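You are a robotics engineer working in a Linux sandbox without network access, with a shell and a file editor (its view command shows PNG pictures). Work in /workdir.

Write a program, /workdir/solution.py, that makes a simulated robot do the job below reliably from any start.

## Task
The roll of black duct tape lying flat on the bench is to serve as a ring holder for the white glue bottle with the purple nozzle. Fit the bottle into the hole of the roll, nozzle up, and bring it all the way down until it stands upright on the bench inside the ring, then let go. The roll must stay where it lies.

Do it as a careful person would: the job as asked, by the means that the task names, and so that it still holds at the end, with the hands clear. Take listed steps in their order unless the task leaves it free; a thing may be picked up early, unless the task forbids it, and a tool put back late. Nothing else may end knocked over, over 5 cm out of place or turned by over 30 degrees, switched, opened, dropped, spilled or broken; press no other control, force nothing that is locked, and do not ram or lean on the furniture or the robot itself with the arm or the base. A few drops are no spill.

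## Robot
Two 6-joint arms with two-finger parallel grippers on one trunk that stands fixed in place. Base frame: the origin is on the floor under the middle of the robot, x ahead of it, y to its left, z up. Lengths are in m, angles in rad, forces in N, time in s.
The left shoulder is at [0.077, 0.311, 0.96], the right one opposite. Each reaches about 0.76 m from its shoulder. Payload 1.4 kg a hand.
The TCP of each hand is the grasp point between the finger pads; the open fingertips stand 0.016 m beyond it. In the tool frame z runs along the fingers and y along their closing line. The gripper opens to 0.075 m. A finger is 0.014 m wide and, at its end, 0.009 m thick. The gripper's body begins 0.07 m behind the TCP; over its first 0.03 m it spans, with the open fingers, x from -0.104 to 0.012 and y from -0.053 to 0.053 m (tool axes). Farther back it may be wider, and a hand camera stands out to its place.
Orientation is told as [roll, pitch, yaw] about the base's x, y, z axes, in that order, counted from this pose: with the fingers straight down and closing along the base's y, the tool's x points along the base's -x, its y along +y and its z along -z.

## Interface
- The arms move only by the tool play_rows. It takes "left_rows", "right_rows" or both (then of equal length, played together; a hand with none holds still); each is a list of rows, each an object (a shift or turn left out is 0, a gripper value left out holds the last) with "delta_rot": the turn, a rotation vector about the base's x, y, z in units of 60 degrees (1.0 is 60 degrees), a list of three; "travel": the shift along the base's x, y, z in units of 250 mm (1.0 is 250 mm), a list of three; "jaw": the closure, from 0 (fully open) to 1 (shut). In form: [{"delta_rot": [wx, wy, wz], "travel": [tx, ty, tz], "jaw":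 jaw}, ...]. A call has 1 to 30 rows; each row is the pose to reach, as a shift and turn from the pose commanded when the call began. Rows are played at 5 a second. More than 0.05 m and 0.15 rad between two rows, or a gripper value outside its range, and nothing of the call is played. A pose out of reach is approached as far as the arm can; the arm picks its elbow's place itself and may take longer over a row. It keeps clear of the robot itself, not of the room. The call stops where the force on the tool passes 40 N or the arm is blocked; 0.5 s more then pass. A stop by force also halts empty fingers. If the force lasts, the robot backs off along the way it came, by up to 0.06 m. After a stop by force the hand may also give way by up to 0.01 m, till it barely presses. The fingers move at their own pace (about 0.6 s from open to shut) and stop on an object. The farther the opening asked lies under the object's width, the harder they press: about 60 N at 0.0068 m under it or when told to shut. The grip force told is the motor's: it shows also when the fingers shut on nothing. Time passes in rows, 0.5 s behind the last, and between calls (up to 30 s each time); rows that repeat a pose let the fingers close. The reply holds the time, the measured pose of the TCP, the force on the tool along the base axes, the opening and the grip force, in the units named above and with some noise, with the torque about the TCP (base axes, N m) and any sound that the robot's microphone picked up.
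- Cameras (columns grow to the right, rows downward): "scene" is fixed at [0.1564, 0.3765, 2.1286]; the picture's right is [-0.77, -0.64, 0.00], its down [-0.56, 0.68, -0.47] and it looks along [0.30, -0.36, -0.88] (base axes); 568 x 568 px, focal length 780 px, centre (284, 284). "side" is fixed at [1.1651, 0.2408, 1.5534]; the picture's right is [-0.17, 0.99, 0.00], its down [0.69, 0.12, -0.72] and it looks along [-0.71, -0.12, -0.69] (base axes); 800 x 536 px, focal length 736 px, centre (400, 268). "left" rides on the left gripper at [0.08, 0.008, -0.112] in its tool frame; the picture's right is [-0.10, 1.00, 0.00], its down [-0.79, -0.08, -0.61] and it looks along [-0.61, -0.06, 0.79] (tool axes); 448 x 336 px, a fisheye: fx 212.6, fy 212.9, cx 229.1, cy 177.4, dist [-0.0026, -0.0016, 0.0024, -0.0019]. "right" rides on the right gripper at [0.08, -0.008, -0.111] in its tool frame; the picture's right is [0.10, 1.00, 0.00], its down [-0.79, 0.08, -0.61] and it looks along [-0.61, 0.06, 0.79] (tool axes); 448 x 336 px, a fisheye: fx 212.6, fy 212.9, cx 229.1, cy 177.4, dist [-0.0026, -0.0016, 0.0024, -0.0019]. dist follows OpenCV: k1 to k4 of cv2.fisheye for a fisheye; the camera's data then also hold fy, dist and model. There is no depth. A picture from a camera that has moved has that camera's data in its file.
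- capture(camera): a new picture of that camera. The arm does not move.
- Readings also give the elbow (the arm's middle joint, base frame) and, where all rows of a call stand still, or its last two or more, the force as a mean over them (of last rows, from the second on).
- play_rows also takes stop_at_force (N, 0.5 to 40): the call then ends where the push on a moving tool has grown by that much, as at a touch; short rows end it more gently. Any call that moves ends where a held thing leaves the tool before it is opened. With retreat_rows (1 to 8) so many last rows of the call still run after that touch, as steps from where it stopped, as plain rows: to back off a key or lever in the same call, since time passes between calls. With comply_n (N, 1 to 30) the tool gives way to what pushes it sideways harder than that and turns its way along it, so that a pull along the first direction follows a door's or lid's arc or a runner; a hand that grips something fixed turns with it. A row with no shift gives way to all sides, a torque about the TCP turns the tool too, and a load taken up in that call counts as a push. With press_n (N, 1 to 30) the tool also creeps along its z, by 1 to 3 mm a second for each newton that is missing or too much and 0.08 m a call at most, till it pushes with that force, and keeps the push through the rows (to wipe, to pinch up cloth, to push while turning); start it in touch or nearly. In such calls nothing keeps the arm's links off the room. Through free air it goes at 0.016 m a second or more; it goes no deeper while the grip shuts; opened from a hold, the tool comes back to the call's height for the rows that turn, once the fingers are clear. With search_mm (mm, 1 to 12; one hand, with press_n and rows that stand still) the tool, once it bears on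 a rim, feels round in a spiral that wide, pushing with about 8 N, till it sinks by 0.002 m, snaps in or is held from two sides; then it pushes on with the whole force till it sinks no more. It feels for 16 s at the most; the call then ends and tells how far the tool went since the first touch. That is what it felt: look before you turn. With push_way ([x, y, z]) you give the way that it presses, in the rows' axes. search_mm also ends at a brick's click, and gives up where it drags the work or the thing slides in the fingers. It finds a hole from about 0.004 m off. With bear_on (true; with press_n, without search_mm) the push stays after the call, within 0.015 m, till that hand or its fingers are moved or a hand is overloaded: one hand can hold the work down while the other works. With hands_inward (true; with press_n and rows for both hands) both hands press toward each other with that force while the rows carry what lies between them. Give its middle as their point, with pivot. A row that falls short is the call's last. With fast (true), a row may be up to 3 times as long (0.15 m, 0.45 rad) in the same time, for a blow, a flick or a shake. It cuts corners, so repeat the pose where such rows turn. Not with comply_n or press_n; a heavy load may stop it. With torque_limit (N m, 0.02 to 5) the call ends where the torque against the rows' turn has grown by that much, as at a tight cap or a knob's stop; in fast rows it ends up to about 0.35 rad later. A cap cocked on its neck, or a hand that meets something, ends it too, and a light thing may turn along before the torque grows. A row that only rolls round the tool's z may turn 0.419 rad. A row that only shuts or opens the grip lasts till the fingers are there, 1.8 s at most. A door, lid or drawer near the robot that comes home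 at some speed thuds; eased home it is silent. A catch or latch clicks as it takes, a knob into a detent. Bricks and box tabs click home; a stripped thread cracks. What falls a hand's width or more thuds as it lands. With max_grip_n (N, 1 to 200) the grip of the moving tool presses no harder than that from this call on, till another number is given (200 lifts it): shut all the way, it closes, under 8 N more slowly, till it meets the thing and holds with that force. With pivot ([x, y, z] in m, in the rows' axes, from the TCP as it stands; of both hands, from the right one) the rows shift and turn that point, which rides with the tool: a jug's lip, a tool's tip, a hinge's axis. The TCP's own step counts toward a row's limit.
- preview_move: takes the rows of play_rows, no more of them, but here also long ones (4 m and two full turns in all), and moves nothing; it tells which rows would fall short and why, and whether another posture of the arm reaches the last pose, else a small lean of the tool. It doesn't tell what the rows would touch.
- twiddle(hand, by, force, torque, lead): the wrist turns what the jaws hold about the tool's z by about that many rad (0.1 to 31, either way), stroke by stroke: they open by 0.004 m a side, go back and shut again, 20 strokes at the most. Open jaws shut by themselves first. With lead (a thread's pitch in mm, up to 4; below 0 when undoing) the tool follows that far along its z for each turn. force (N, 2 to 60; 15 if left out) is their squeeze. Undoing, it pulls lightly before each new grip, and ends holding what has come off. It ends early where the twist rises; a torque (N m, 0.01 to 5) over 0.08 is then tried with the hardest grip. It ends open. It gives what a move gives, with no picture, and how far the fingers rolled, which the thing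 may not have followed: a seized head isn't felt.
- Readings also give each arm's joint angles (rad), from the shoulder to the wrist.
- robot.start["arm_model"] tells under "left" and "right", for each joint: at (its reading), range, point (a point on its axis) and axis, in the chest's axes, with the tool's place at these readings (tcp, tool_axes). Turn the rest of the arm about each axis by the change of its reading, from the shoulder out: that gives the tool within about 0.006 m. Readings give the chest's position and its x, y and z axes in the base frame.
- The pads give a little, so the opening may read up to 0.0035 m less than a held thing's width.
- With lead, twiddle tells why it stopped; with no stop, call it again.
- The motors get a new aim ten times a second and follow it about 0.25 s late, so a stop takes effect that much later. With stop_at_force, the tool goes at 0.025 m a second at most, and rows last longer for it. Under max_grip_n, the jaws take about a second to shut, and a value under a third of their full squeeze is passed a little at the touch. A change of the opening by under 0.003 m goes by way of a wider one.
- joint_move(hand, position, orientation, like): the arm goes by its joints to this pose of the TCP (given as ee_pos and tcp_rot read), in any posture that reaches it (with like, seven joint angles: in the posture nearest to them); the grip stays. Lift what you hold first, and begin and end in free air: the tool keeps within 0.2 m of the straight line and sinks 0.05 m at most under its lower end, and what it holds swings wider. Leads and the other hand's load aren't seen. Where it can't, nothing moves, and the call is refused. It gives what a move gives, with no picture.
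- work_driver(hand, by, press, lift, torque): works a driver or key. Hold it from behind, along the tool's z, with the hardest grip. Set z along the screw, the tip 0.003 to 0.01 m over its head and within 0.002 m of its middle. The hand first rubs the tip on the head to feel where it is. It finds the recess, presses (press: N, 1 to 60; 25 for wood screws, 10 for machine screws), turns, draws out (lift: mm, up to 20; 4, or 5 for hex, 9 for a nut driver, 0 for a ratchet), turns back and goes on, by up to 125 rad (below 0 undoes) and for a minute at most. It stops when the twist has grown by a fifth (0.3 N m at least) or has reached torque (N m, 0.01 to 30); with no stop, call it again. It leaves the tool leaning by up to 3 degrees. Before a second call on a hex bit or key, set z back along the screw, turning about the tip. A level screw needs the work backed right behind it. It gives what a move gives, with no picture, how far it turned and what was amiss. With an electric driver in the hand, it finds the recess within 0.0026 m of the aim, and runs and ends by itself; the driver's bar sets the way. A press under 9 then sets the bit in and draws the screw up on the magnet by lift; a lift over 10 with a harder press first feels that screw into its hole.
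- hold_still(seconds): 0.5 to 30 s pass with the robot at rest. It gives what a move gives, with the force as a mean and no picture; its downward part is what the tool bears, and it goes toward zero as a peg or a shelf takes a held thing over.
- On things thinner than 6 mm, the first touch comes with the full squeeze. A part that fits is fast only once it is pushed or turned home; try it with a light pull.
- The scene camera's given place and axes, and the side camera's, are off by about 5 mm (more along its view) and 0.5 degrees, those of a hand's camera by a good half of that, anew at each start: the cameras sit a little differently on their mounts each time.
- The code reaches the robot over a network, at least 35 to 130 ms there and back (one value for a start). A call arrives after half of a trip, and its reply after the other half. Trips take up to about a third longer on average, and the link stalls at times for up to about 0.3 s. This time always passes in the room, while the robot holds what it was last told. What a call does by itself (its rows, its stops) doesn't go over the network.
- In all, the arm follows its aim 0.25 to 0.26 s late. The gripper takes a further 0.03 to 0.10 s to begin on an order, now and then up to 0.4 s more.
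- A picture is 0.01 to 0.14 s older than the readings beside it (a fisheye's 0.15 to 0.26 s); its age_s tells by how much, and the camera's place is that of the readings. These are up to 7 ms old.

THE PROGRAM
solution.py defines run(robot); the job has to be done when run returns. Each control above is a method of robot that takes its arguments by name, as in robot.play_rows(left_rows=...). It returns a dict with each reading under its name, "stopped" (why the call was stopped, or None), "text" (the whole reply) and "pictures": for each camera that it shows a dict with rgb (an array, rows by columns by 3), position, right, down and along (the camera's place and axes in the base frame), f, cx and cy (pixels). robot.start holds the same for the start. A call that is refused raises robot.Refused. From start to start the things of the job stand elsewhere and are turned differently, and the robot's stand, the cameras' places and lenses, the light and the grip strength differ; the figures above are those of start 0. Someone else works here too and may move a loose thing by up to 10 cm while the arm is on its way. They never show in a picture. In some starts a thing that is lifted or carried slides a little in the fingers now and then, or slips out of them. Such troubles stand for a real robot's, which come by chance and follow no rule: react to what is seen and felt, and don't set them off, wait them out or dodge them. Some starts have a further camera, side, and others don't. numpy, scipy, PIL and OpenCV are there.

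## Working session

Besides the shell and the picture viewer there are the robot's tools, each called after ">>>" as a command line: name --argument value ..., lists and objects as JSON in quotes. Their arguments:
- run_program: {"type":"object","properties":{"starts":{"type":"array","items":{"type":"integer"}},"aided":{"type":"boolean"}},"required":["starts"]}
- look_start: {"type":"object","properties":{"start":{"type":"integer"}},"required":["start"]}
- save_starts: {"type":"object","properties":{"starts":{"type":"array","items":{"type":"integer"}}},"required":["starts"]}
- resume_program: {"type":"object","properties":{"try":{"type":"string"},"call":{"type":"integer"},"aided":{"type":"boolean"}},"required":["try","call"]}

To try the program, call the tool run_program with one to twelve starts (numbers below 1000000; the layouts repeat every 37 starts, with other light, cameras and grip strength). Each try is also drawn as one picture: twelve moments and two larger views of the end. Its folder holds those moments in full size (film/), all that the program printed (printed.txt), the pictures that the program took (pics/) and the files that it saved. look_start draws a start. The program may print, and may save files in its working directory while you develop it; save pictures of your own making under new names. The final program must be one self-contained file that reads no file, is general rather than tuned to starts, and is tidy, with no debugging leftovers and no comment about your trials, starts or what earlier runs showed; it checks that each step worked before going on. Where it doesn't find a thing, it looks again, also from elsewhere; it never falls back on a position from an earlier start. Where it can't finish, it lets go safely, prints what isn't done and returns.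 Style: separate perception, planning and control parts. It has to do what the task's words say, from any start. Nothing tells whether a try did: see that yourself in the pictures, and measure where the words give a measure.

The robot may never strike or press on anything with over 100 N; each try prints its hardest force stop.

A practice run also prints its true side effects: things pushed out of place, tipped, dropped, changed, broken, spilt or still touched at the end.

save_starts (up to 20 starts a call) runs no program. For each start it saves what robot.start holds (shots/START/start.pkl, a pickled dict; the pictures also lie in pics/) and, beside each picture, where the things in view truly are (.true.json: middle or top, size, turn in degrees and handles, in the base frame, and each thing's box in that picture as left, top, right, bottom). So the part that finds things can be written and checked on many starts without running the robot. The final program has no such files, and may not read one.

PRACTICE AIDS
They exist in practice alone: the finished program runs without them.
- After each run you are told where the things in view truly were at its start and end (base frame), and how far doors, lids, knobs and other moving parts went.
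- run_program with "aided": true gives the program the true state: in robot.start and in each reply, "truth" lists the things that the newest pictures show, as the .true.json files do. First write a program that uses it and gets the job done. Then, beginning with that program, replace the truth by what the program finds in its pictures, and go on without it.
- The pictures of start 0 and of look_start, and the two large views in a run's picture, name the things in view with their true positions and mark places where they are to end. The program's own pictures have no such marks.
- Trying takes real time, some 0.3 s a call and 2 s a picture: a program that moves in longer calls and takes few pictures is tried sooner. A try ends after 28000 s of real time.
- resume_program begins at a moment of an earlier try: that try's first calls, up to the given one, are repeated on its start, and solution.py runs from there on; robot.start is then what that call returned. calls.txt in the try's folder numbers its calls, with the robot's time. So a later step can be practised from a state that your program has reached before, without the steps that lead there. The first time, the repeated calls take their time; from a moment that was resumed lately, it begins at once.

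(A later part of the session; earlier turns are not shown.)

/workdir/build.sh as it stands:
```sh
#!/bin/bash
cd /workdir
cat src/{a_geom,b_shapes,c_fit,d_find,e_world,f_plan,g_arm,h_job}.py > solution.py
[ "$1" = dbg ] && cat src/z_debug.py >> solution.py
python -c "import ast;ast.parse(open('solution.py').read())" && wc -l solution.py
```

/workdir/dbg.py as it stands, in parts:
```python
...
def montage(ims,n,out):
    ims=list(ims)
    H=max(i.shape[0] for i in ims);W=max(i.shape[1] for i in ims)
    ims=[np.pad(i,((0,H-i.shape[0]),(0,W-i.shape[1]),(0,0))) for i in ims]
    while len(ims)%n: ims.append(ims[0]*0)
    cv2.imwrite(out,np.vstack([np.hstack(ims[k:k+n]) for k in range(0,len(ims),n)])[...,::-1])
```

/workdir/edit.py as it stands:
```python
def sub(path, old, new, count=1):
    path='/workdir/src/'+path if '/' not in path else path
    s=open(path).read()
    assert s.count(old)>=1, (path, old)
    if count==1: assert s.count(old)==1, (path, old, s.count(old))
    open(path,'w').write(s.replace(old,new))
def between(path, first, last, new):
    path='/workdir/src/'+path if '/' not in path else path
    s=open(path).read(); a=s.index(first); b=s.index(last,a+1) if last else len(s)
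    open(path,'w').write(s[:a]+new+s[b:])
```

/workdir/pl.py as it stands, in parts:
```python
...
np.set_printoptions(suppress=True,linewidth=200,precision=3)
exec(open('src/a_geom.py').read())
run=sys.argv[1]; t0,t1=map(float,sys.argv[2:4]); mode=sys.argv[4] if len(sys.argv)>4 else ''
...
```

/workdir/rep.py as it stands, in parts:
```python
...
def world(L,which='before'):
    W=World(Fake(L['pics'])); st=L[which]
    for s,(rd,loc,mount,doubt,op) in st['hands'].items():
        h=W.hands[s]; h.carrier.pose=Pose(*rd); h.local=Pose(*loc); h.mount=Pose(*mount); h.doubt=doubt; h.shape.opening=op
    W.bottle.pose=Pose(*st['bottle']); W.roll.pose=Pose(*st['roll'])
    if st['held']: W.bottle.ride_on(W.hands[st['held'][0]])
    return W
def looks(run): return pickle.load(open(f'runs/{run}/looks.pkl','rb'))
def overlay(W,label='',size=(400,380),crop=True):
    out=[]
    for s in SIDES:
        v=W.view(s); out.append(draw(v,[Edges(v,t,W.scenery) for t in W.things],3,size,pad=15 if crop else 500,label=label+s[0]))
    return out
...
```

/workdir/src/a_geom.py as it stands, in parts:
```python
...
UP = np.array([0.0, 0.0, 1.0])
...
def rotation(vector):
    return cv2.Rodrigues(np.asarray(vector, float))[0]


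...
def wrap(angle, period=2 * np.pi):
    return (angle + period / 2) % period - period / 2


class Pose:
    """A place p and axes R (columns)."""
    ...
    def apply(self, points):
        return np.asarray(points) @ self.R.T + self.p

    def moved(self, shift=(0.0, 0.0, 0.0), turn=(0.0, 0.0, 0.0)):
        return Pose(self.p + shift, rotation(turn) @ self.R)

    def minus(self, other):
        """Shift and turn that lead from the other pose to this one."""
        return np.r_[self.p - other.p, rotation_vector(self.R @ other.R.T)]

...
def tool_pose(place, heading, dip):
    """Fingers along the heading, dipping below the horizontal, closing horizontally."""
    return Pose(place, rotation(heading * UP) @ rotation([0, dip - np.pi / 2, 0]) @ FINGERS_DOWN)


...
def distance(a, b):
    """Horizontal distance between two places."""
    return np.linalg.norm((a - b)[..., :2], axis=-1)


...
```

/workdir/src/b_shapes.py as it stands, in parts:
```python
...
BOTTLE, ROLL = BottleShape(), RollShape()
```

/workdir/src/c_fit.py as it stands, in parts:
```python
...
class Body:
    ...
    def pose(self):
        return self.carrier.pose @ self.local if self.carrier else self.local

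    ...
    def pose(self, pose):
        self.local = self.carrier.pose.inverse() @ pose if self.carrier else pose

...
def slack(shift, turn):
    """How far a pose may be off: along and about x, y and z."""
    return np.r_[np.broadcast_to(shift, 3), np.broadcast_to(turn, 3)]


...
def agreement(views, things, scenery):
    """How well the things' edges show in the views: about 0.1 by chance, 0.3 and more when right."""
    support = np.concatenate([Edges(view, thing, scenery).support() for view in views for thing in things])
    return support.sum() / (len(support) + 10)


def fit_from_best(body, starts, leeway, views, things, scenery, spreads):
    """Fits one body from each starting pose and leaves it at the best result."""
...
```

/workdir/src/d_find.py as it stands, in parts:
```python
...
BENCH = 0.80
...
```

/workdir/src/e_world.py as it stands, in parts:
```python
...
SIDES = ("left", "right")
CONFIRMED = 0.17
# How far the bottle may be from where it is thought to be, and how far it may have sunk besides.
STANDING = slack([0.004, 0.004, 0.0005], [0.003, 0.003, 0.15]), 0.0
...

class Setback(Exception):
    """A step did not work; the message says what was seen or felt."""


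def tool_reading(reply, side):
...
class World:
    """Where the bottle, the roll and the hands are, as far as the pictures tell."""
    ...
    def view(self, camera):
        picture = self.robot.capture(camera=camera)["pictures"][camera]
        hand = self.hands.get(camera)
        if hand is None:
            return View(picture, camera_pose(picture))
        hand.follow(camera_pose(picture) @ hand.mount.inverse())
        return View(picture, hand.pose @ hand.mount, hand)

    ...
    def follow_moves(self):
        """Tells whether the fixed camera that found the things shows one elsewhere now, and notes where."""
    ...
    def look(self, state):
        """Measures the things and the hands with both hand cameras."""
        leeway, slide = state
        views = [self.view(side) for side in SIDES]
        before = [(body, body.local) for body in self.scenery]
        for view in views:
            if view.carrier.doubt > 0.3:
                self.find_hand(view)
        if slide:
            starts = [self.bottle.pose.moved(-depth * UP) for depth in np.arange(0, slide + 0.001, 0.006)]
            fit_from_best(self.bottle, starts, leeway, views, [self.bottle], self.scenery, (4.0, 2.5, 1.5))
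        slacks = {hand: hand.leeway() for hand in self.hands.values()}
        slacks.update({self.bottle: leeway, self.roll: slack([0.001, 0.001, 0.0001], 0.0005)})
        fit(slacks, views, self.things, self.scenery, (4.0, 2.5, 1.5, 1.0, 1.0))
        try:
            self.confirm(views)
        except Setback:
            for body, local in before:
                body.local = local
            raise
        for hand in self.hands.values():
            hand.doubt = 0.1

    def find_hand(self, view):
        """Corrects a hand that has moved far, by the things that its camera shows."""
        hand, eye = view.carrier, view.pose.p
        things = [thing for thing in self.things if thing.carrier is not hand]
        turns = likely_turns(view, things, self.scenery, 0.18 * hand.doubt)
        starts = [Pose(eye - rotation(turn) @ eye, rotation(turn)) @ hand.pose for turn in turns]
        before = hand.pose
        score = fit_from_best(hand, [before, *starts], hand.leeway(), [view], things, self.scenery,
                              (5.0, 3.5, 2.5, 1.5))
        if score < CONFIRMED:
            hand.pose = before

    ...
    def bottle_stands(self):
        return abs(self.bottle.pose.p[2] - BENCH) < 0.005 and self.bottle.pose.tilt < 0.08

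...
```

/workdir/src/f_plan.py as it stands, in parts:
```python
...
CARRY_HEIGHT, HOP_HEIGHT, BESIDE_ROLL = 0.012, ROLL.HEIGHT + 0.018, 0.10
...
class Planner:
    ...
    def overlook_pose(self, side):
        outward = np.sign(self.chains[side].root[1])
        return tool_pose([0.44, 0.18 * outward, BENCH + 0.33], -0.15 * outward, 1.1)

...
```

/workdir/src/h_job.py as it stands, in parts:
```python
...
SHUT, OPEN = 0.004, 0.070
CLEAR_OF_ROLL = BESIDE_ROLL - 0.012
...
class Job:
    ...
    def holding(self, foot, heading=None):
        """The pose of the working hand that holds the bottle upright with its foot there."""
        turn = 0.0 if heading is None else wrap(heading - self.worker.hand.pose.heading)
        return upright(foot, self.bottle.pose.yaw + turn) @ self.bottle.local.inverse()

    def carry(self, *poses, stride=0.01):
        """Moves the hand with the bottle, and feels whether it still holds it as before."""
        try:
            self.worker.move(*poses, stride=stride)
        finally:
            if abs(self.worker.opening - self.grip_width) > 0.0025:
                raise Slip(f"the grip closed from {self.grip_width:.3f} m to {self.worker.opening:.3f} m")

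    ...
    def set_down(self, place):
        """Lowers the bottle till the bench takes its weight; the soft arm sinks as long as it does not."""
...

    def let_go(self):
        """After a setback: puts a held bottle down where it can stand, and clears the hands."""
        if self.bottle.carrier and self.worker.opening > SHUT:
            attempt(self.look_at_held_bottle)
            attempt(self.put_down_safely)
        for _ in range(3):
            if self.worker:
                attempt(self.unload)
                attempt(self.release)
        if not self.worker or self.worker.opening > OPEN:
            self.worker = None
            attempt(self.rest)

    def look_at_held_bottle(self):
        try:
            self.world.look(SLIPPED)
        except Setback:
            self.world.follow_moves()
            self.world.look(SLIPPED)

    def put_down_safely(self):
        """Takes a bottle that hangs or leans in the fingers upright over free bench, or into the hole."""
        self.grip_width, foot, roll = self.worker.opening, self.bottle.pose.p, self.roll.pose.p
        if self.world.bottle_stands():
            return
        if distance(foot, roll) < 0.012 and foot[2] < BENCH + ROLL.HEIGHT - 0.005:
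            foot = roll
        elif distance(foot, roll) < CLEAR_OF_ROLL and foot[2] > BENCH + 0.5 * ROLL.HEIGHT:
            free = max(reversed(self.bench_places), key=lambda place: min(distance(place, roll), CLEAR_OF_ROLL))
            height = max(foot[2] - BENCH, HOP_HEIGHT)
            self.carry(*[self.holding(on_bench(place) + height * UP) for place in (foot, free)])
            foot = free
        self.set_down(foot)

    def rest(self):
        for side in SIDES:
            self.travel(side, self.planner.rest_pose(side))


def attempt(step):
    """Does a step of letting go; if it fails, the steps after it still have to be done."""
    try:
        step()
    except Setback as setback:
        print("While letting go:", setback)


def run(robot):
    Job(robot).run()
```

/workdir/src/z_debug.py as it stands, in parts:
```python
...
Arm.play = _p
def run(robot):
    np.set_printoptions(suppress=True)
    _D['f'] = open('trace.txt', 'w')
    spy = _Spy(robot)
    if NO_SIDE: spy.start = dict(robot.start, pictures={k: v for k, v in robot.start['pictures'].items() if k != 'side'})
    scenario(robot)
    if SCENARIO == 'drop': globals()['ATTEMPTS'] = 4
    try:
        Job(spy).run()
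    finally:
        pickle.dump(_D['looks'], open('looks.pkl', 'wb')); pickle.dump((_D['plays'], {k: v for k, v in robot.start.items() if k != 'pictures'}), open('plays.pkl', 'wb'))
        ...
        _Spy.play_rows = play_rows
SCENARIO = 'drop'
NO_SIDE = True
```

```bash
cd /workdir && cat rep.py; cat dbg.py | head -40; grep -l SLIPPED src/*; for r in runs/01[3-8]_start*; do grep -A1 -E '^ *[0-9.]+ let_go' $r/trace.txt | grep look | sed "s|^|${r#runs/} |" | cut -c1-170; done
```

```text
from dbg import *
import sys,time
G=load_src('a_geom','b_shapes','c_fit','d_find','e_world'); globals().update(G)
S0=pickle.load(open('shots/0/start.pkl','rb'))
class Fake:
    start=S0
    def __init__(s,pics): s.pics=pics
    def capture(s,camera): return {'pictures':{camera:s.pics[camera]}}
def world(L,which='before'):
    W=World(Fake(L['pics'])); st=L[which]
    for s,(rd,loc,mount,doubt,op) in st['hands'].items():
        h=W.hands[s]; h.carrier.pose=Pose(*rd); h.local=Pose(*loc); h.mount=Pose(*mount); h.doubt=doubt; h.shape.opening=op
    W.bottle.pose=Pose(*st['bottle']); W.roll.pose=Pose(*st['roll'])
    if st['held']: W.bottle.ride_on(W.hands[st['held'][0]])
    return W
def looks(run): return pickle.load(open(f'runs/{run}/looks.pkl','rb'))
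def overlay(W,label='',size=(400,380),crop=True):
    out=[]
    for s in SIDES:
        v=W.view(s); out.append(draw(v,[Edges(v,t,W.scenery) for t in W.things],3,size,pad=15 if crop else 500,label=label+s[0]))
    return out
if __name__=='__main__':
    ims=[]
    for a in sys.argv[1:]:
        run,idx=a.split(':'); L=looks(run)
        for i in idx.split(','): ims+=overlay(world(L[int(i)],'after'),f'{run[9:]}.{i}')
    montage(ims,4,'v/a.png')
import pickle, numpy as np, cv2, glob, json
np.set_printoptions(precision=4,suppress=True,linewidth=200)
def load_src(*names):
    g={}
    exec(compile(''.join(open('src/'+n+'.py').read() for n in names),'srcall','exec'),g); return g
def thing(r,name):
    for t in r['truth']:
        if t['name']==name: return t
COL=[(0,255,0),(255,255,0),(255,0,0),(0,255,255)]
def draw(view,edges,sc=3,size=None,pad=15,label=''):
    im=cv2.resize(view.rgb,None,fx=sc,fy=sc,interpolation=cv2.INTER_CUBIC)
    P=[]
    for e in edges:
        for p,k in zip(e.pixels,e.kinds):
            cv2.circle(im,tuple(np.round((p+0.5)*sc-0.5).astype(int)),1 if sc>2 else 0,COL[k],-1); P.append(p)
    if size and P:
        P=np.array(P); lo=np.maximum((P.min(0)-pad)*sc,0).astype(int); hi=((P.max(0)+pad)*sc).astype(int)
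        im=im[lo[1]:hi[1],lo[0]:hi[0]]
    if size:
        f=min(size[0]/im.shape[1],size[1]/im.shape[0]); im=cv2.resize(im,None,fx=f,fy=f,interpolation=cv2.INTER_AREA)[:size[1],:size[0]]
    if view.fisheye: im=im[::-1,::-1]
    im=np.ascontiguousarray(im)
    if size: im=np.pad(im,((0,size[1]-im.shape[0]),(0,size[0]-im.shape[1]),(0,0)))
    cv2.putText(im,label,(3,14),0,0.45,(255,128,0),1)
    return im
def montage(ims,n,out):
    ims=list(ims)
    H=max(i.shape[0] for i in ims);W=max(i.shape[1] for i in ims)
    ims=[np.pad(i,((0,H-i.shape[0]),(0,W-i.shape[1]),(0,0))) for i in ims]
    while len(ims)%n: ims.append(ims[0]*0)
    cv2.imwrite(out,np.vstack([np.hstack(ims[k:k+n]) for k in range(0,len(ims),n)])[...,::-1])
src/e_world.py
src/h_job.py
014_start54   34.2 look4 0.53/198 0.00/0 0.53/120 0.55/207 off [ 56.5 176.9   1.4] err [-0.9  0.3  0.9] yaw 0 tilt 1.1/1  l:d0.32 2.1mm 0.4 r:d0.10 0.1mm 0.0
015_start59   30.8 look3 0.50/283 0.56/81 0.49/46 0.51/202 off [ 43.6 290.4  -3.9] err [ 5.6 12.7 -4.5] yaw -1 tilt 2.8/2  l:d0.36 6.8mm 1.7 r:d0.10 0.3mm 0.2
015_start59   95.3 look12 0.48/259 0.59/213 0.59/165 0.57/155 off [ 0.5  4.1 56.9] err [ 0.2 -0.5 -0.6] yaw -1 tilt 1.8/2  l:d0.39 3.1mm 0.7 r:d0.10 0.3mm 0.1
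015_start59  148.7 look18 0.44/141 0.65/240 0.61/139 0.48/210 off [16.5 94.2  0.6] err [1.6 1.4 0.1] yaw -1 tilt 0.8/0  l:d0.39 2.1mm 0.6 r:d0.10 0.3mm 0.1
015_start59  189.8 look22 0.47/264 0.55/168 0.56/104 0.48/210 off [17.2 94.5  0.4] err [ 2.5  1.8 -0.1] yaw -2 tilt 0.5/1  l:d0.38 0.9mm 0.4 r:d0.10 0.2mm 0.1
015_start61   79.2 look12 0.34/143 0.52/69 0.45/222 0.35/75 off [ -1.2 127.    0.2] err [-0.2  1.1 -0.5] yaw -1 tilt 4.1/4  l:d0.10 0.4mm 0.3 r:d0.40 3.0mm 1.4
016_start62   40.0 look6 0.19/63 0.43/54 0.51/246 0.24/108 off [-34.5  89.9  10.2] err [-38.7  22.2 -11.1] yaw -4 tilt 8.1/5  l:d0.10 0.3mm 0.1 r:d0.10 0.2mm 0.2
016_start76   35.0 look4 0.44/118 0.59/73 0.44/251 0.00/0 off [ -2.9 206.4  10.6] err [1.7 3.9 0.1] yaw 4 tilt 0.5/1  l:d0.10 0.2mm 0.1 r:d0.22 0.9mm 0.5
016_start76   81.3 look10 0.32/122 0.27/48 0.48/238 0.00/0 off [-70.9 240.3   6.5] err [-67.3  38.5   2. ] yaw 11 tilt 0.8/2  l:d0.10 0.5mm 0.3 r:d0.34 2.1mm 1.4
016_start76  131.3 look16 0.46/116 0.46/114 0.44/218 0.00/0 off [ -1.6 137.7  -1.4] err [ 4.1 -1.2 -2.1] yaw 3 tilt 3.6/4  l:d0.10 0.0mm 0.1 r:d0.29 3.1mm 0.6
016_start81   27.9 look5 0.31/294 0.26/68 0.20/51 0.09/129 off [77.3 71.8 18.7] err [-64.3 -83.3   5.2] yaw 171 tilt 14.9/0  l:d0.73 23.1mm 11.5 r:d0.50 2.6mm 2.4
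016_start81   87.3 look11 0.47/270 0.19/17 0.39/49 0.28/99 off [ 87.  115.3   1.3] err [-1.7 -0.4  0.8] yaw 4 tilt 1.6/2  l:d0.51 5.6mm 1.9 r:d0.10 0.4mm 0.2
016_start86   41.9 look7 0.48/79 0.29/63 0.52/250 0.02/125 off [-85.6 136.3  80.7] err [-55.2  38.4  10.1] yaw 1 tilt 3.5/1  l:d0.50 5.2mm 4.8 r:d0.68 11.1mm 3.7
017_start81   28.5 look4 0.35/263 0.11/71 0.35/45 0.08/131 off [55.8 85.  13.2] err [-65.  -66.9   1.6] yaw 175 tilt 2.9/0  l:d0.33 3.3mm 2.6 r:d0.10 0.6mm 0.5
017_start84   32.7 look5 0.44/261 0.52/65 0.48/63 0.05/197 off [ 12.5 201.9  11.9] err [ 34.2 -28.5  -0.7] yaw -2 tilt 2.7/1  l:d0.44 2.1mm 2.8 r:d0.10 0.1mm 0.2
017_start87   41.3 look6 0.52/211 0.19/65 0.35/72 0.08/142 off [-18.1 138.2  17.6] err [-42.9 -27.5   3.1] yaw -0 tilt 2.2/1  l:d0.46 7.1mm 2.2 r:d0.10 1.3mm 0.8
017_start89   46.0 look8 0.42/264 0.10/217 0.46/144 0.04/73 off [-37.3 -56.5  59.8] err [-36.2 -59.   -0.8] yaw -1 tilt 2.5/2  l:d0.40 3.5mm 2.5 r:d0.10 1.1mm 0.3
018_start49   48.6 look6 0.55/119 0.53/64 0.50/207 0.25/5 off [ 4.4 10.1 48.3] err [ 1.8 -3.3  1.1] yaw -1 tilt 7.4/7  l:d0.10 0.3mm 0.2 r:d0.45 3.9mm 0.8
018_start53   44.4 look6 0.27/166 0.22/66 0.22/98 0.52/152 off [15.4 -9.2 -0.8] err [ 7.2 -0.9 -1.6] yaw -48 tilt 4.8/1  l:d0.47 2.1mm 1.2 r:d0.10 0.2mm 0.1
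018_start56   33.1 look4 0.47/250 0.67/112 0.51/89 0.51/197 off [-11.9 140.9  -1. ] err [ 3.4  2.9 -1.6] yaw -1 tilt 1.4/1  l:d0.36 12.9mm 2.9 r:d0.10 0.1mm 0.1
018_start56   83.3 look11 0.19/145 0.04/6 0.17/117 0.52/144 off [  7.1  -8.6 -16.5] err [  3.1 -16.2 -63.2] yaw 14 tilt 4.0/16  l:d0.50 8.8mm 4.3 r:d0.10 0.2mm 0.1
018_start58   48.0 look8 0.17/66 0.60/59 0.19/132 0.00/0 off [30.8  4.7 -9.2] err [ 23.6   1.8 -57.1] yaw 15 tilt 5.8/9  l:d0.10 0.2mm 0.1 r:d0.47 7.6mm 0.4
```

```bash
cd /workdir && python - <<'EOF'
from rep import *
ims=[]
for run,i in (('018_start56',11),('018_start58',8),('018_start53',6)):
    W=world(looks(run)[i],'after'); ims+=overlay(W,run[9:],(560,420),crop=False)
montage(ims,2,'v/a.png')
EOF
```

```text
(no output)
```

View /workdir/v/a.png

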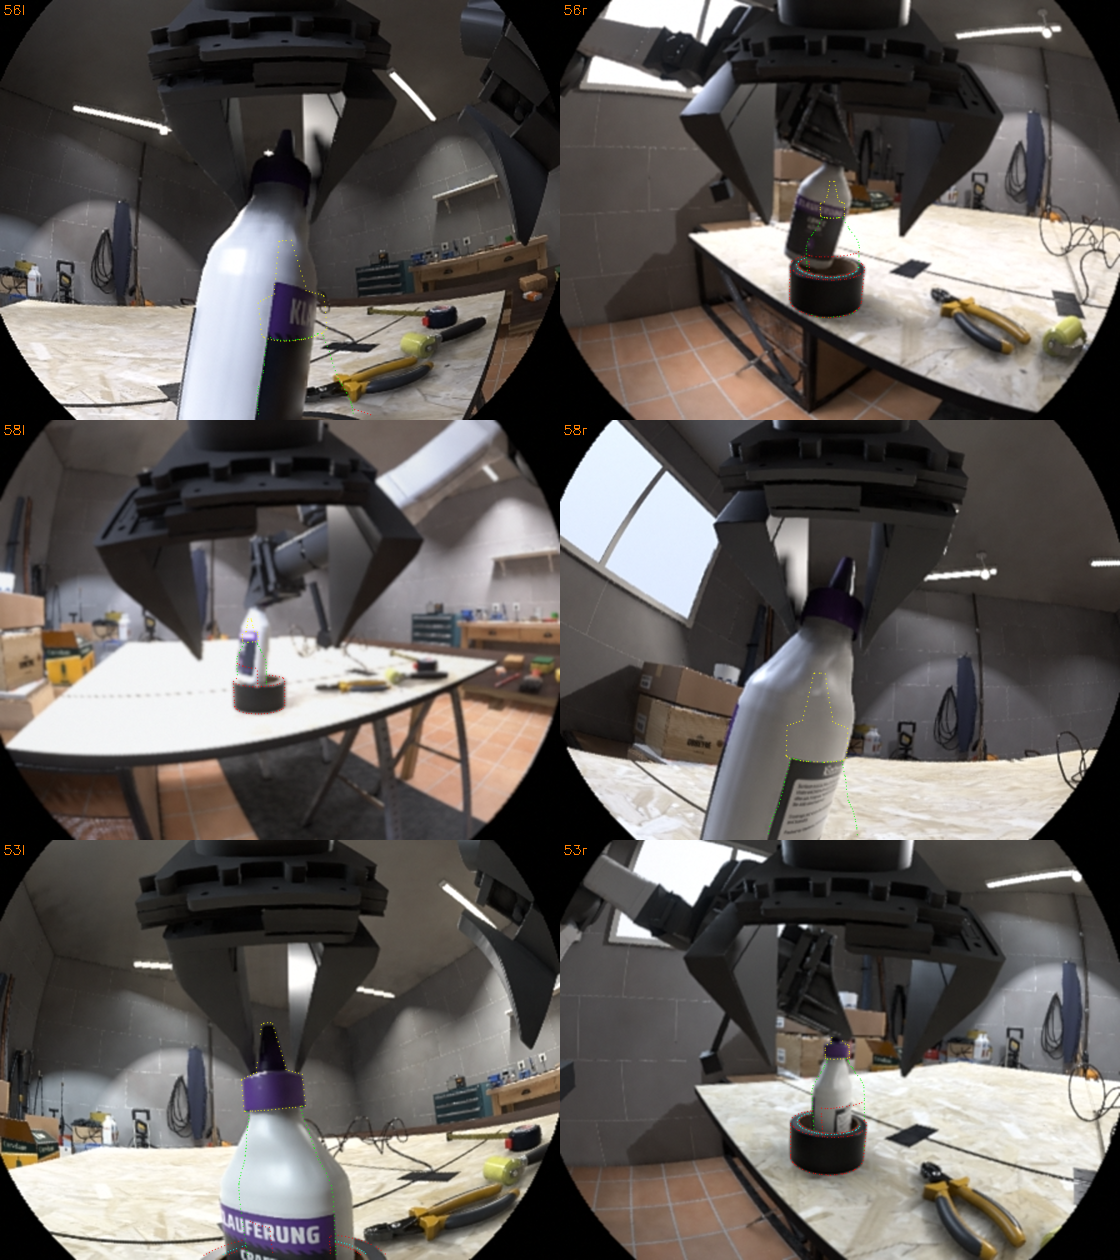

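```bash
cd /workdir && cp -r src old/src_v3 && cat > t_slip.py <<'EOF'
from rep import *
from multiprocessing import Pool
CASES=[('018_start56',11),('018_start58',8),('018_start53',6),('018_start49',6),('018_start56',4),('015_start61',12),('015_start59',3),('015_start59',12),('015_start59',18),('014_start54',4),('016_start76',16)]
def one(c):
    run,i=c; L=looks(run)[i]; W=world(L); t=time.time(); msg='ok'
    try: W.look(SLIPPED)
    except Setback as e: msg=str(e)
    t=time.time()-t
    b,r=L['truth']; cc=W.bottle.pose.apply(0.0875*UP)-W.roll.pose.apply(0.025*UP)
    views=[W.view(s) for s in SIDES]
    return f"{run}:{i} err {np.round(1000*(cc-(np.array(b['centre'])-r['centre'])),1)} yaw {np.degrees(wrap(W.bottle.pose.yaw-np.radians(b['yaw']))):.0f} tilt {np.degrees(W.bottle.pose.tilt):.1f}/{b['tilt']} agr {agreement(views,[W.bottle],W.scenery):.2f} {msg} {t:.0f}s"
if __name__=='__main__':
    print('\n'.join(Pool(2).map(one,CASES,1)))
EOF
python - <<'EOF'
from edit import *
between('e_world.py','# How far the bottle may be from where it is thought','\n\n\nclass Setback','''# How far the bottle may be from where it is thought to be, and how far it may have sunk and tipped besides.
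STANDING = slack([0.004, 0.004, 0.0005], [0.003, 0.003, 0.15]), 0.0, [0.0]
HELD = slack([0.001, 0.001, 0.003], [0.01, 0.01, 0.1]), 0.018, [0.0]
RELEASED = slack(0.004, [0.04, 0.04, 0.15]), 0.0, [0.0]
SLIPPED = slack(0.004, [0.06, 0.06, 0.3]), 0.12, [-0.2, 0.0, 0.2]''')
sub('e_world.py','''        leeway, slide = state
''','''        leeway, slide, leans = state
''')
sub('e_world.py','''            starts = [self.bottle.pose.moved(-depth * UP) for depth in np.arange(0, slide + 0.001, 0.006)]
            fit_from_best(self.bottle, starts, leeway, views, [self.bottle], self.scenery, (4.0, 2.5, 1.5))
''','''            fit_from_best(self.bottle, self.slid_poses(slide, leans), leeway, views, [self.bottle], self.scenery,
                          (4.0, 2.5, 1.5))
''')
sub('e_world.py','''    def find_hand(self, view):''','''    def slid_poses(self, slide, leans):
        """Where the held bottle would be after sinking in the fingers, to the bench at most, and tipping there."""
        bottle, grip = self.bottle.pose, self.bottle.carrier.pose.p
        depths = np.arange(0, np.clip(bottle.p[2] - BENCH + 0.01, 0.001, slide + 0.001), 0.006)
        return [bottle.moved(-depth * UP).turned_about(grip, bottle.R @ [across, along, 0])
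                for depth in depths for across in leans for along in leans]

    def find_hand(self, view):''')
sub('e_world.py','''Pose(eye - rotation(turn) @ eye, rotation(turn)) @ hand.pose for turn in turns''','''hand.pose.turned_about(eye, turn) for turn in turns''')
sub('a_geom.py','''    def minus(self, other):''','''    def turned_about(self, point, turn):
        return Pose(point + rotation(turn) @ (self.p - point), rotation(turn) @ self.R)

    def minus(self, other):''')
EOF
python t_slip.py
```

```text
018_start56:11 err [-0.7 -1.   0.6] yaw -2 tilt 17.8/16 agr 0.54 ok 19s
018_start58:8 err [-5.8  1.8  3.9] yaw 2 tilt 9.7/9 agr 0.52 ok 19s
018_start53:6 err [ 7.  -1.2 -1.4] yaw -48 tilt 4.8/1 agr 0.27 ok 19s
018_start49:6 err [ 1.5 -3.1  1.2] yaw -2 tilt 7.5/7 agr 0.53 ok 16s
018_start56:4 err [ 3.5  2.9 -1.6] yaw -1 tilt 1.4/1 agr 0.50 ok 7s
015_start61:12 err [-0.2  1.  -0.5] yaw -0 tilt 4.2/4 agr 0.42 ok 10s
015_start59:3 err [ 5.6 12.7 -4.5] yaw -1 tilt 2.8/2 agr 0.51 ok 6s
015_start59:12 err [ 0.2 -0.5 -0.6] yaw -1 tilt 1.8/2 agr 0.53 ok 13s
015_start59:18 err [1.6 1.4 0.1] yaw -1 tilt 0.8/0 agr 0.54 ok 19s
014_start54:4 err [-0.7  0.4  0.9] yaw 0 tilt 1.1/1 agr 0.55 ok 6s
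016_start76:16 err [ 4.1 -1.2 -2.1] yaw 3 tilt 3.6/4 agr 0.46 ok 9s
```

```bash
cd /workdir && python - <<'EOF'
from edit import *
sub('f_plan.py','tool_pose([0.44, 0.18 * outward, BENCH + 0.33], -0.15 * outward, 1.1)','tool_pose([0.44, 0.20 * outward, BENCH + 0.28], -0.2 * outward, 0.85)')
between('h_job.py','    def let_go(self):','    def rest(self):','''    def let_go(self):
        """After a setback: puts a held bottle down where it can stand, and clears the hands."""
        for _ in range(3):
            if not self.bottle.carrier or self.worker.opening < SHUT or attempt(self.put_down_safely):
                break
        for _ in range(3):
            if self.worker:
                attempt(self.unload)
                attempt(self.release)
        if not self.worker or self.worker.opening > OPEN:
            self.worker = None
            attempt(self.rest)

    def look_at_held_bottle(self):
        self.grip_width = self.worker.opening
        if not attempt(lambda: self.world.look(SLIPPED)) and self.world.follow_moves():
            attempt(lambda: self.world.look(SLIPPED))

    def put_down_safely(self):
        """Takes a bottle that hangs or leans in the fingers upright over free bench, or into the hole."""
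        self.look_at_held_bottle()
        if self.world.bottle_stands():
            return
        foot, roll = self.bottle.pose.p, self.roll.pose.p
        if distance(foot, roll) < 0.012 and foot[2] < BENCH + ROLL.HEIGHT - 0.012:
            foot = roll
        elif distance(foot, roll) < CLEAR_OF_ROLL and foot[2] > BENCH + 0.5 * ROLL.HEIGHT:
            free = max(reversed(self.bench_places), key=lambda place: min(distance(place, roll), CLEAR_OF_ROLL))
            height = max(foot[2] - BENCH, HOP_HEIGHT)
            self.carry(self.worker.hand.pose.moved((BENCH + height - foot[2]) * UP))
            self.carry(self.holding(free + height * UP))
            self.look_at_held_bottle()
            foot = free
        self.set_down(foot)

''')
between('h_job.py','def attempt(step):','def run(robot)','''def attempt(step):
    """Does a step of letting go and tells whether it worked; the steps after it have to be done anyway."""
    try:
        step()
    except Setback as setback:
        print("While letting go:", setback)
        return False
    return True


''')
sub('z_debug.py',"""    if SCENARIO == 'drop':
        share""","""    if SCENARIO == 'blind':
        ini = World.__init__
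        def init(self, r): ini(self, r); self.fixed_cameras = []
        World.__init__ = init
    if SCENARIO == 'drop':
        share""")
sub('z_debug.py',"SCENARIO = 'drop'\n","SCENARIO = 'blind'\n")
sub('z_debug.py',"if SCENARIO == 'drop': globals()['ATTEMPTS'] = 4","if SCENARIO: globals()['ATTEMPTS'] = 4")
EOF
./build.sh dbg
```

```text
1496 solution.py
```

>>> run_program --starts '[38,41,45,50,57,60]' --aided true

```text
start 38: the program ran to its end; ended at 69 s after 45 calls; force stops 0; side effects: none; picture: runs/019_start38/film.png
truly, at the start (base frame, m): glue bottle middle [0.749, -0.083, 0.887], turned -173.0 degrees; strand board bench top middle [1.067, -0.45, 0.791], turned -90.0 degrees; duct tape roll middle [0.627, -0.107, 0.825], turned -52.0 degrees; pliers handle middle [0.654, -0.32, 0.809], turned to 0.0 degrees (shut 0.0, open 28.0); pliers middle [0.68, -0.323, 0.808], turned -121.0 degrees; roller wheel middle [0.658, -0.439, 0.816], turned to -0.2 degrees (shut 0.0, open 360.0); seam roller middle [0.619, -0.501, 0.812], turned -122.0 degrees
truly, at the end (base frame, m): glue bottle middle [0.631, -0.109, 0.887], turned -165.0 degrees; strand board bench top middle [1.067, -0.45, 0.791], turned -90.0 degrees; duct tape roll middle [0.627, -0.107, 0.825], turned -52.0 degrees; oil dish middle [0.205, -0.625, 0.82], turned -90.0 degrees; pencil middle [0.425, -0.655, 0.804], turned -98.0 degrees; paint brush middle [0.36, -0.68, 0.808], turned 94.0 degrees; seam roller middle [0.619, -0.501, 0.812], turned -122.0 degrees; pliers handle middle [0.654, -0.32, 0.809], turned to 0.0 degrees (shut 0.0, open 28.0); roller wheel middle [0.658, -0.439, 0.816], turned to -0.2 degrees (shut 0.0, open 360.0); pliers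 middle [0.68, -0.323, 0.808], turned -121.0 degrees; beeswax block middle [0.275, -0.74, 0.811], turned -78.0 degrees
truly, parts that move: pliers handle turns from 0 (shut) to 28 (open) degrees: 0 at the start, 0 to 0 on the way, 0 at the end; roller wheel turns from 0 (shut) to 360 (open) degrees: -0.2 at the start, -0.2 to -0.2 on the way, -0.2 at the end
right h0.141 dip15 16>18
Done: the bottle stands upright on the bench inside the roll.

start 41: the program ran to its end; ended at 210 s after 128 calls; force stops 0; side effects: none; picture: runs/019_start41/film.png
truly, at the start (base frame, m): glue bottle middle [0.56, 0.21, 0.887], turned -110.0 degrees; strand board bench top middle [1.017, -0.4, 0.791], turned -90.0 degrees; duct tape roll middle [0.594, -0.08, 0.825], turned -52.0 degrees; pliers handle middle [0.604, -0.27, 0.809], turned to 0.0 degrees (shut 0.0, open 28.0)
truly, at the end (base frame, m): glue bottle middle [0.597, -0.079, 0.887], turned -150.0 degrees; strand board bench top middle [1.017, -0.4, 0.791], turned -90.0 degrees; duct tape roll middle [0.594, -0.08, 0.825], turned -52.0 degrees; pencil middle [0.375, -0.605, 0.804], turned -98.0 degrees; paint brush middle [0.31, -0.63, 0.808], turned 94.0 degrees; seam roller middle [0.569, -0.451, 0.812], turned -122.0 degrees; oil dish middle [0.155, -0.575, 0.82], turned -90.0 degrees; roller wheel middle [0.608, -0.389, 0.816], turned to -0.2 degrees (shut 0.0, open 360.0); pliers handle middle [0.604, -0.27, 0.809], turned to 0.0 degrees (shut 0.0, open 28.0); eraser middle [0.425, -0.68, 0.806], turned -65.0 degrees; beeswax block middle [0.225, -0.69, 0.811], turned -78.0 degrees; pliers middle [0.63, -0.273, 0.808], turned -121.0 degrees; tape measure middle [0.623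, -0.559, 0.817], turned -21.0 degrees
truly, parts that move: pliers handle turns from 0 (shut) to 28 (open) degrees: 0 at the start, 0 to 0 on the way, 0 at the end; roller wheel turns from 0 (shut) to 360 (open) degrees: -0.2 at the start, -0.2 to -0.2 on the way, -0.2 at the end; tape release button slides from 0 (shut) to 3 (open) mm: -0 at the start, -0 to -0 on the way, -0 at the end
left h0.084 dip25 39>-26
Setback: the left camera does not show the things where they were expected
left h0.141 dip25 -11>-22
Setback: the grip closed from 0.029 m to 0.011 m
left h0.141 dip25 -11>-22
right h0.084 dip25 27>25
Done: the bottle stands upright on the bench inside the roll.

start 45: the program ran to its end; ended at 253 s after 118 calls; force stops 0; side effects: none; picture: runs/019_start45/film.png
truly, at the start (base frame, m): glue bottle middle [0.591, 0.166, 0.887], turned 101.0 degrees; strand board bench top middle [1.067, -0.4, 0.791], turned -90.0 degrees; duct tape roll middle [0.631, -0.062, 0.825], turned -52.0 degrees
truly, at the end (base frame, m): glue bottle middle [0.635, -0.061, 0.887], turned 21.0 degrees; strand board bench top middle [1.067, -0.4, 0.791], turned -90.0 degrees; duct tape roll middle [0.632, -0.062, 0.825], turned -52.0 degrees; oil dish middle [0.205, -0.575, 0.82], turned -90.0 degrees; paint brush middle [0.36, -0.63, 0.808], turned 94.0 degrees; pencil middle [0.425, -0.605, 0.804], turned -98.0 degrees; beeswax block middle [0.275, -0.69, 0.811], turned -78.0 degrees; seam roller middle [0.62, -0.451, 0.812], turned -122.0 degrees; roller wheel middle [0.659, -0.388, 0.816], turned to -0.2 degrees (shut 0.0, open 360.0); pliers handle middle [0.654, -0.27, 0.809], turned to 0.0 degrees (shut 0.0, open 28.0)
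truly, parts that move: roller wheel turns from 0 (shut) to 360 (open) degrees: -0.2 at the start, -0.2 to -0.2 on the way, -0.2 at the end; pliers handle turns from 0 (shut) to 28 (open) degrees: 0 at the start, 0 to 0 on the way, 0 at the end; measuring tape hook slides from 0 (shut) to 50 (open) mm: 50 at the start, 50 to 50 on the way, 50 at the end; measuring tape slides from 0 (shut) to 50 (open) mm: 44 at the start, 44 to 50 on the way, 50 at the end
left h0.141 dip25 16>-48
Setback: the roll does not show where it was expected
left h0.141 dip25 17>-53
Setback: the roll does not show where it was expected
right h0.141 dip5 61>-7
Setback: the roll does not show where it was expected
right h0.084 dip25 33>20
Done: the bottle stands upright on the bench inside the roll.

start 50: the program ran to its end; ended at 128 s after 88 calls; force stops 0; side effects: none; picture: runs/019_start50/film.png
truly, at the start (base frame, m): glue bottle middle [0.75, 0.158, 0.887], turned -122.0 degrees; strand board bench top middle [1.117, -0.45, 0.791], turned -90.0 degrees; duct tape roll middle [0.703, -0.151, 0.825], turned -52.0 degrees
truly, at the end (base frame, m): glue bottle middle [0.705, -0.15, 0.887], turned -159.0 degrees; strand board bench top middle [1.117, -0.45, 0.791], turned -90.0 degrees; duct tape roll middle [0.703, -0.151, 0.825], turned -52.0 degrees; oil dish middle [0.255, -0.625, 0.82], turned -90.0 degrees; paint brush middle [0.41, -0.68, 0.808], turned 94.0 degrees; pencil middle [0.475, -0.655, 0.804], turned -98.0 degrees; seam roller middle [0.669, -0.501, 0.812], turned -122.0 degrees; beeswax block middle [0.325, -0.74, 0.811], turned -78.0 degrees; pliers handle middle [0.704, -0.32, 0.809], turned to 0.0 degrees (shut 0.0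, open 28.0); roller wheel middle [0.708, -0.439, 0.816], turned to -0.2 degrees (shut 0.0, open 360.0)
truly, parts that move: pliers handle turns from 0 (shut) to 28 (open) degrees: 0 at the start, 0 to 0 on the way, 0 at the end; roller wheel turns from 0 (shut) to 360 (open) degrees: -0.2 at the start, -0.2 to -0.2 on the way, -0.2 at the end; tape release button slides from 0 (shut) to 3 (open) mm: -0 at the start, -0 to -0 on the way, -0 at the end
left h0.141 dip5 -0>-37
right h0.084 dip20 22>15
Done: the bottle stands upright on the bench inside the roll.

start 57: the program ran to its end; ended at 76 s after 50 calls; force stops 0; side effects: none; picture: runs/019_start57/film.png
truly, at the start (base frame, m): glue bottle middle [0.553, 0.118, 0.887], turned -63.0 degrees; strand board bench top middle [1.017, -0.4, 0.791], turned -90.0 degrees; duct tape roll middle [0.593, -0.067, 0.825], turned -52.0 degrees; pliers handle middle [0.604, -0.27, 0.809], turned to 0.0 degrees (shut 0.0, open 28.0)
truly, at the end (base frame, m): glue bottle middle [0.594, -0.068, 0.887], turned -39.0 degrees; strand board bench top middle [1.017, -0.4, 0.791], turned -90.0 degrees; duct tape roll middle [0.593, -0.067, 0.825], turned -52.0 degrees; pencil middle [0.375, -0.605, 0.804], turned -98.0 degrees; seam roller middle [0.569, -0.451, 0.812], turned -122.0 degrees; paint brush middle [0.31, -0.63, 0.808], turned 94.0 degrees; roller wheel middle [0.608, -0.389, 0.816], turned to -0.2 degrees (shut 0.0, open 360.0); pliers handle middle [0.604, -0.27, 0.809], turned to 0.0 degrees (shut 0.0, open 28.0); pliers middle [0.63, -0.273, 0.808], turned -121.0 degrees; eraser middle [0.425, -0.68, 0.806], turned -65.0 degrees; tape measure middle [0.623, -0.559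, 0.817], turned -21.0 degrees
truly, parts that move: pliers handle turns from 0 (shut) to 28 (open) degrees: 0 at the start, 0 to 0 on the way, 0 at the end; roller wheel turns from 0 (shut) to 360 (open) degrees: -0.2 at the start, -0.2 to -0.2 on the way, -0.2 at the end; tape release button slides from 0 (shut) to 3 (open) mm: -0 at the start, -0 to -0 on the way, -0 at the end
left h0.084 dip25 -52>-36
Done: the bottle stands upright on the bench inside the roll.

start 60: the program ran to its end; ended at 115 s after 61 calls; force stops 0; side effects: none; picture: runs/019_start60/film.png
truly, at the start (base frame, m): glue bottle middle [0.68, 0.024, 0.887], turned -29.0 degrees; strand board bench top middle [1.067, -0.45, 0.791], turned -90.0 degrees; duct tape roll middle [0.655, -0.099, 0.825], turned -52.0 degrees; pliers handle middle [0.654, -0.32, 0.809], turned to 0.0 degrees (shut 0.0, open 28.0)
truly, at the end (base frame, m): glue bottle middle [0.654, -0.099, 0.887], turned -19.0 degrees; strand board bench top middle [1.067, -0.45, 0.791], turned -90.0 degrees; duct tape roll middle [0.655, -0.099, 0.825], turned -52.0 degrees; paint brush middle [0.36, -0.68, 0.808], turned 94.0 degrees; pencil middle [0.425, -0.655, 0.804], turned -98.0 degrees; seam roller middle [0.619, -0.501, 0.812], turned -122.0 degrees; pliers handle middle [0.654, -0.32, 0.809], turned to 0.0 degrees (shut 0.0, open 28.0); roller wheel middle [0.658, -0.439, 0.816], turned to -0.2 degrees (shut 0.0, open 360.0)
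truly, parts that move: pliers handle turns from 0 (shut) to 28 (open) degrees: 0 at the start, 0 to 0 on the way, 0 at the end; roller wheel turns from 0 (shut) to 360 (open) degrees: -0.2 at the start, -0.2 to -0.2 on the way, -0.2 at the end; tape release button slides from 0 (shut) to 3 (open) mm: -0 at the start, -0 to -0 on the way, -0 at the end
left h0.084 dip20 -30>-32
Setback: the bottle does not show where it was expected
left h0.084 dip20 -22>-32
Done: the bottle stands upright on the bench inside the roll.
```

```bash
cd /workdir && python stats.py '019_*' && sed -i "s/^SCENARIO = 'blind'/SCENARIO = 'drop'/" src/z_debug.py && ./build.sh dbg
```

```text
019_start38 t69 roll0 end4 tilt1 minz99 hov[7, 1] looks11 minroll0.40 minbot0.36 err9.8 stops 0 setbacks 0 Done: th
019_start41 t210 roll0 end3 tilt3 minz7 hov[13, 2] looks28 minroll0.39 minbot0.18 err29.5 stops 0 setbacks 2 Done: th
019_start45 t253 roll1 end3 tilt2 minz99 hov[4, 3] looks21 minroll0.12 minbot0.39 err501.1 stops 0 setbacks 3 Done: th
019_start50 t128 roll0 end2 tilt3 minz7 hov[8, 2] looks20 minroll0.36 minbot0.44 err21.0 stops 0 setbacks 0 Done: th
019_start57 t76 roll0 end1 tilt2 minz7 hov[9, 4] looks12 minroll0.49 minbot0.46 err14.3 stops 0 setbacks 0 Done: th
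019_start60 t115 roll0 end1 tilt2 minz99 hov[3] looks13 minroll0.45 minbot0.09 err32.7 stops 0 setbacks 1 Done: th
1496 solution.py
```

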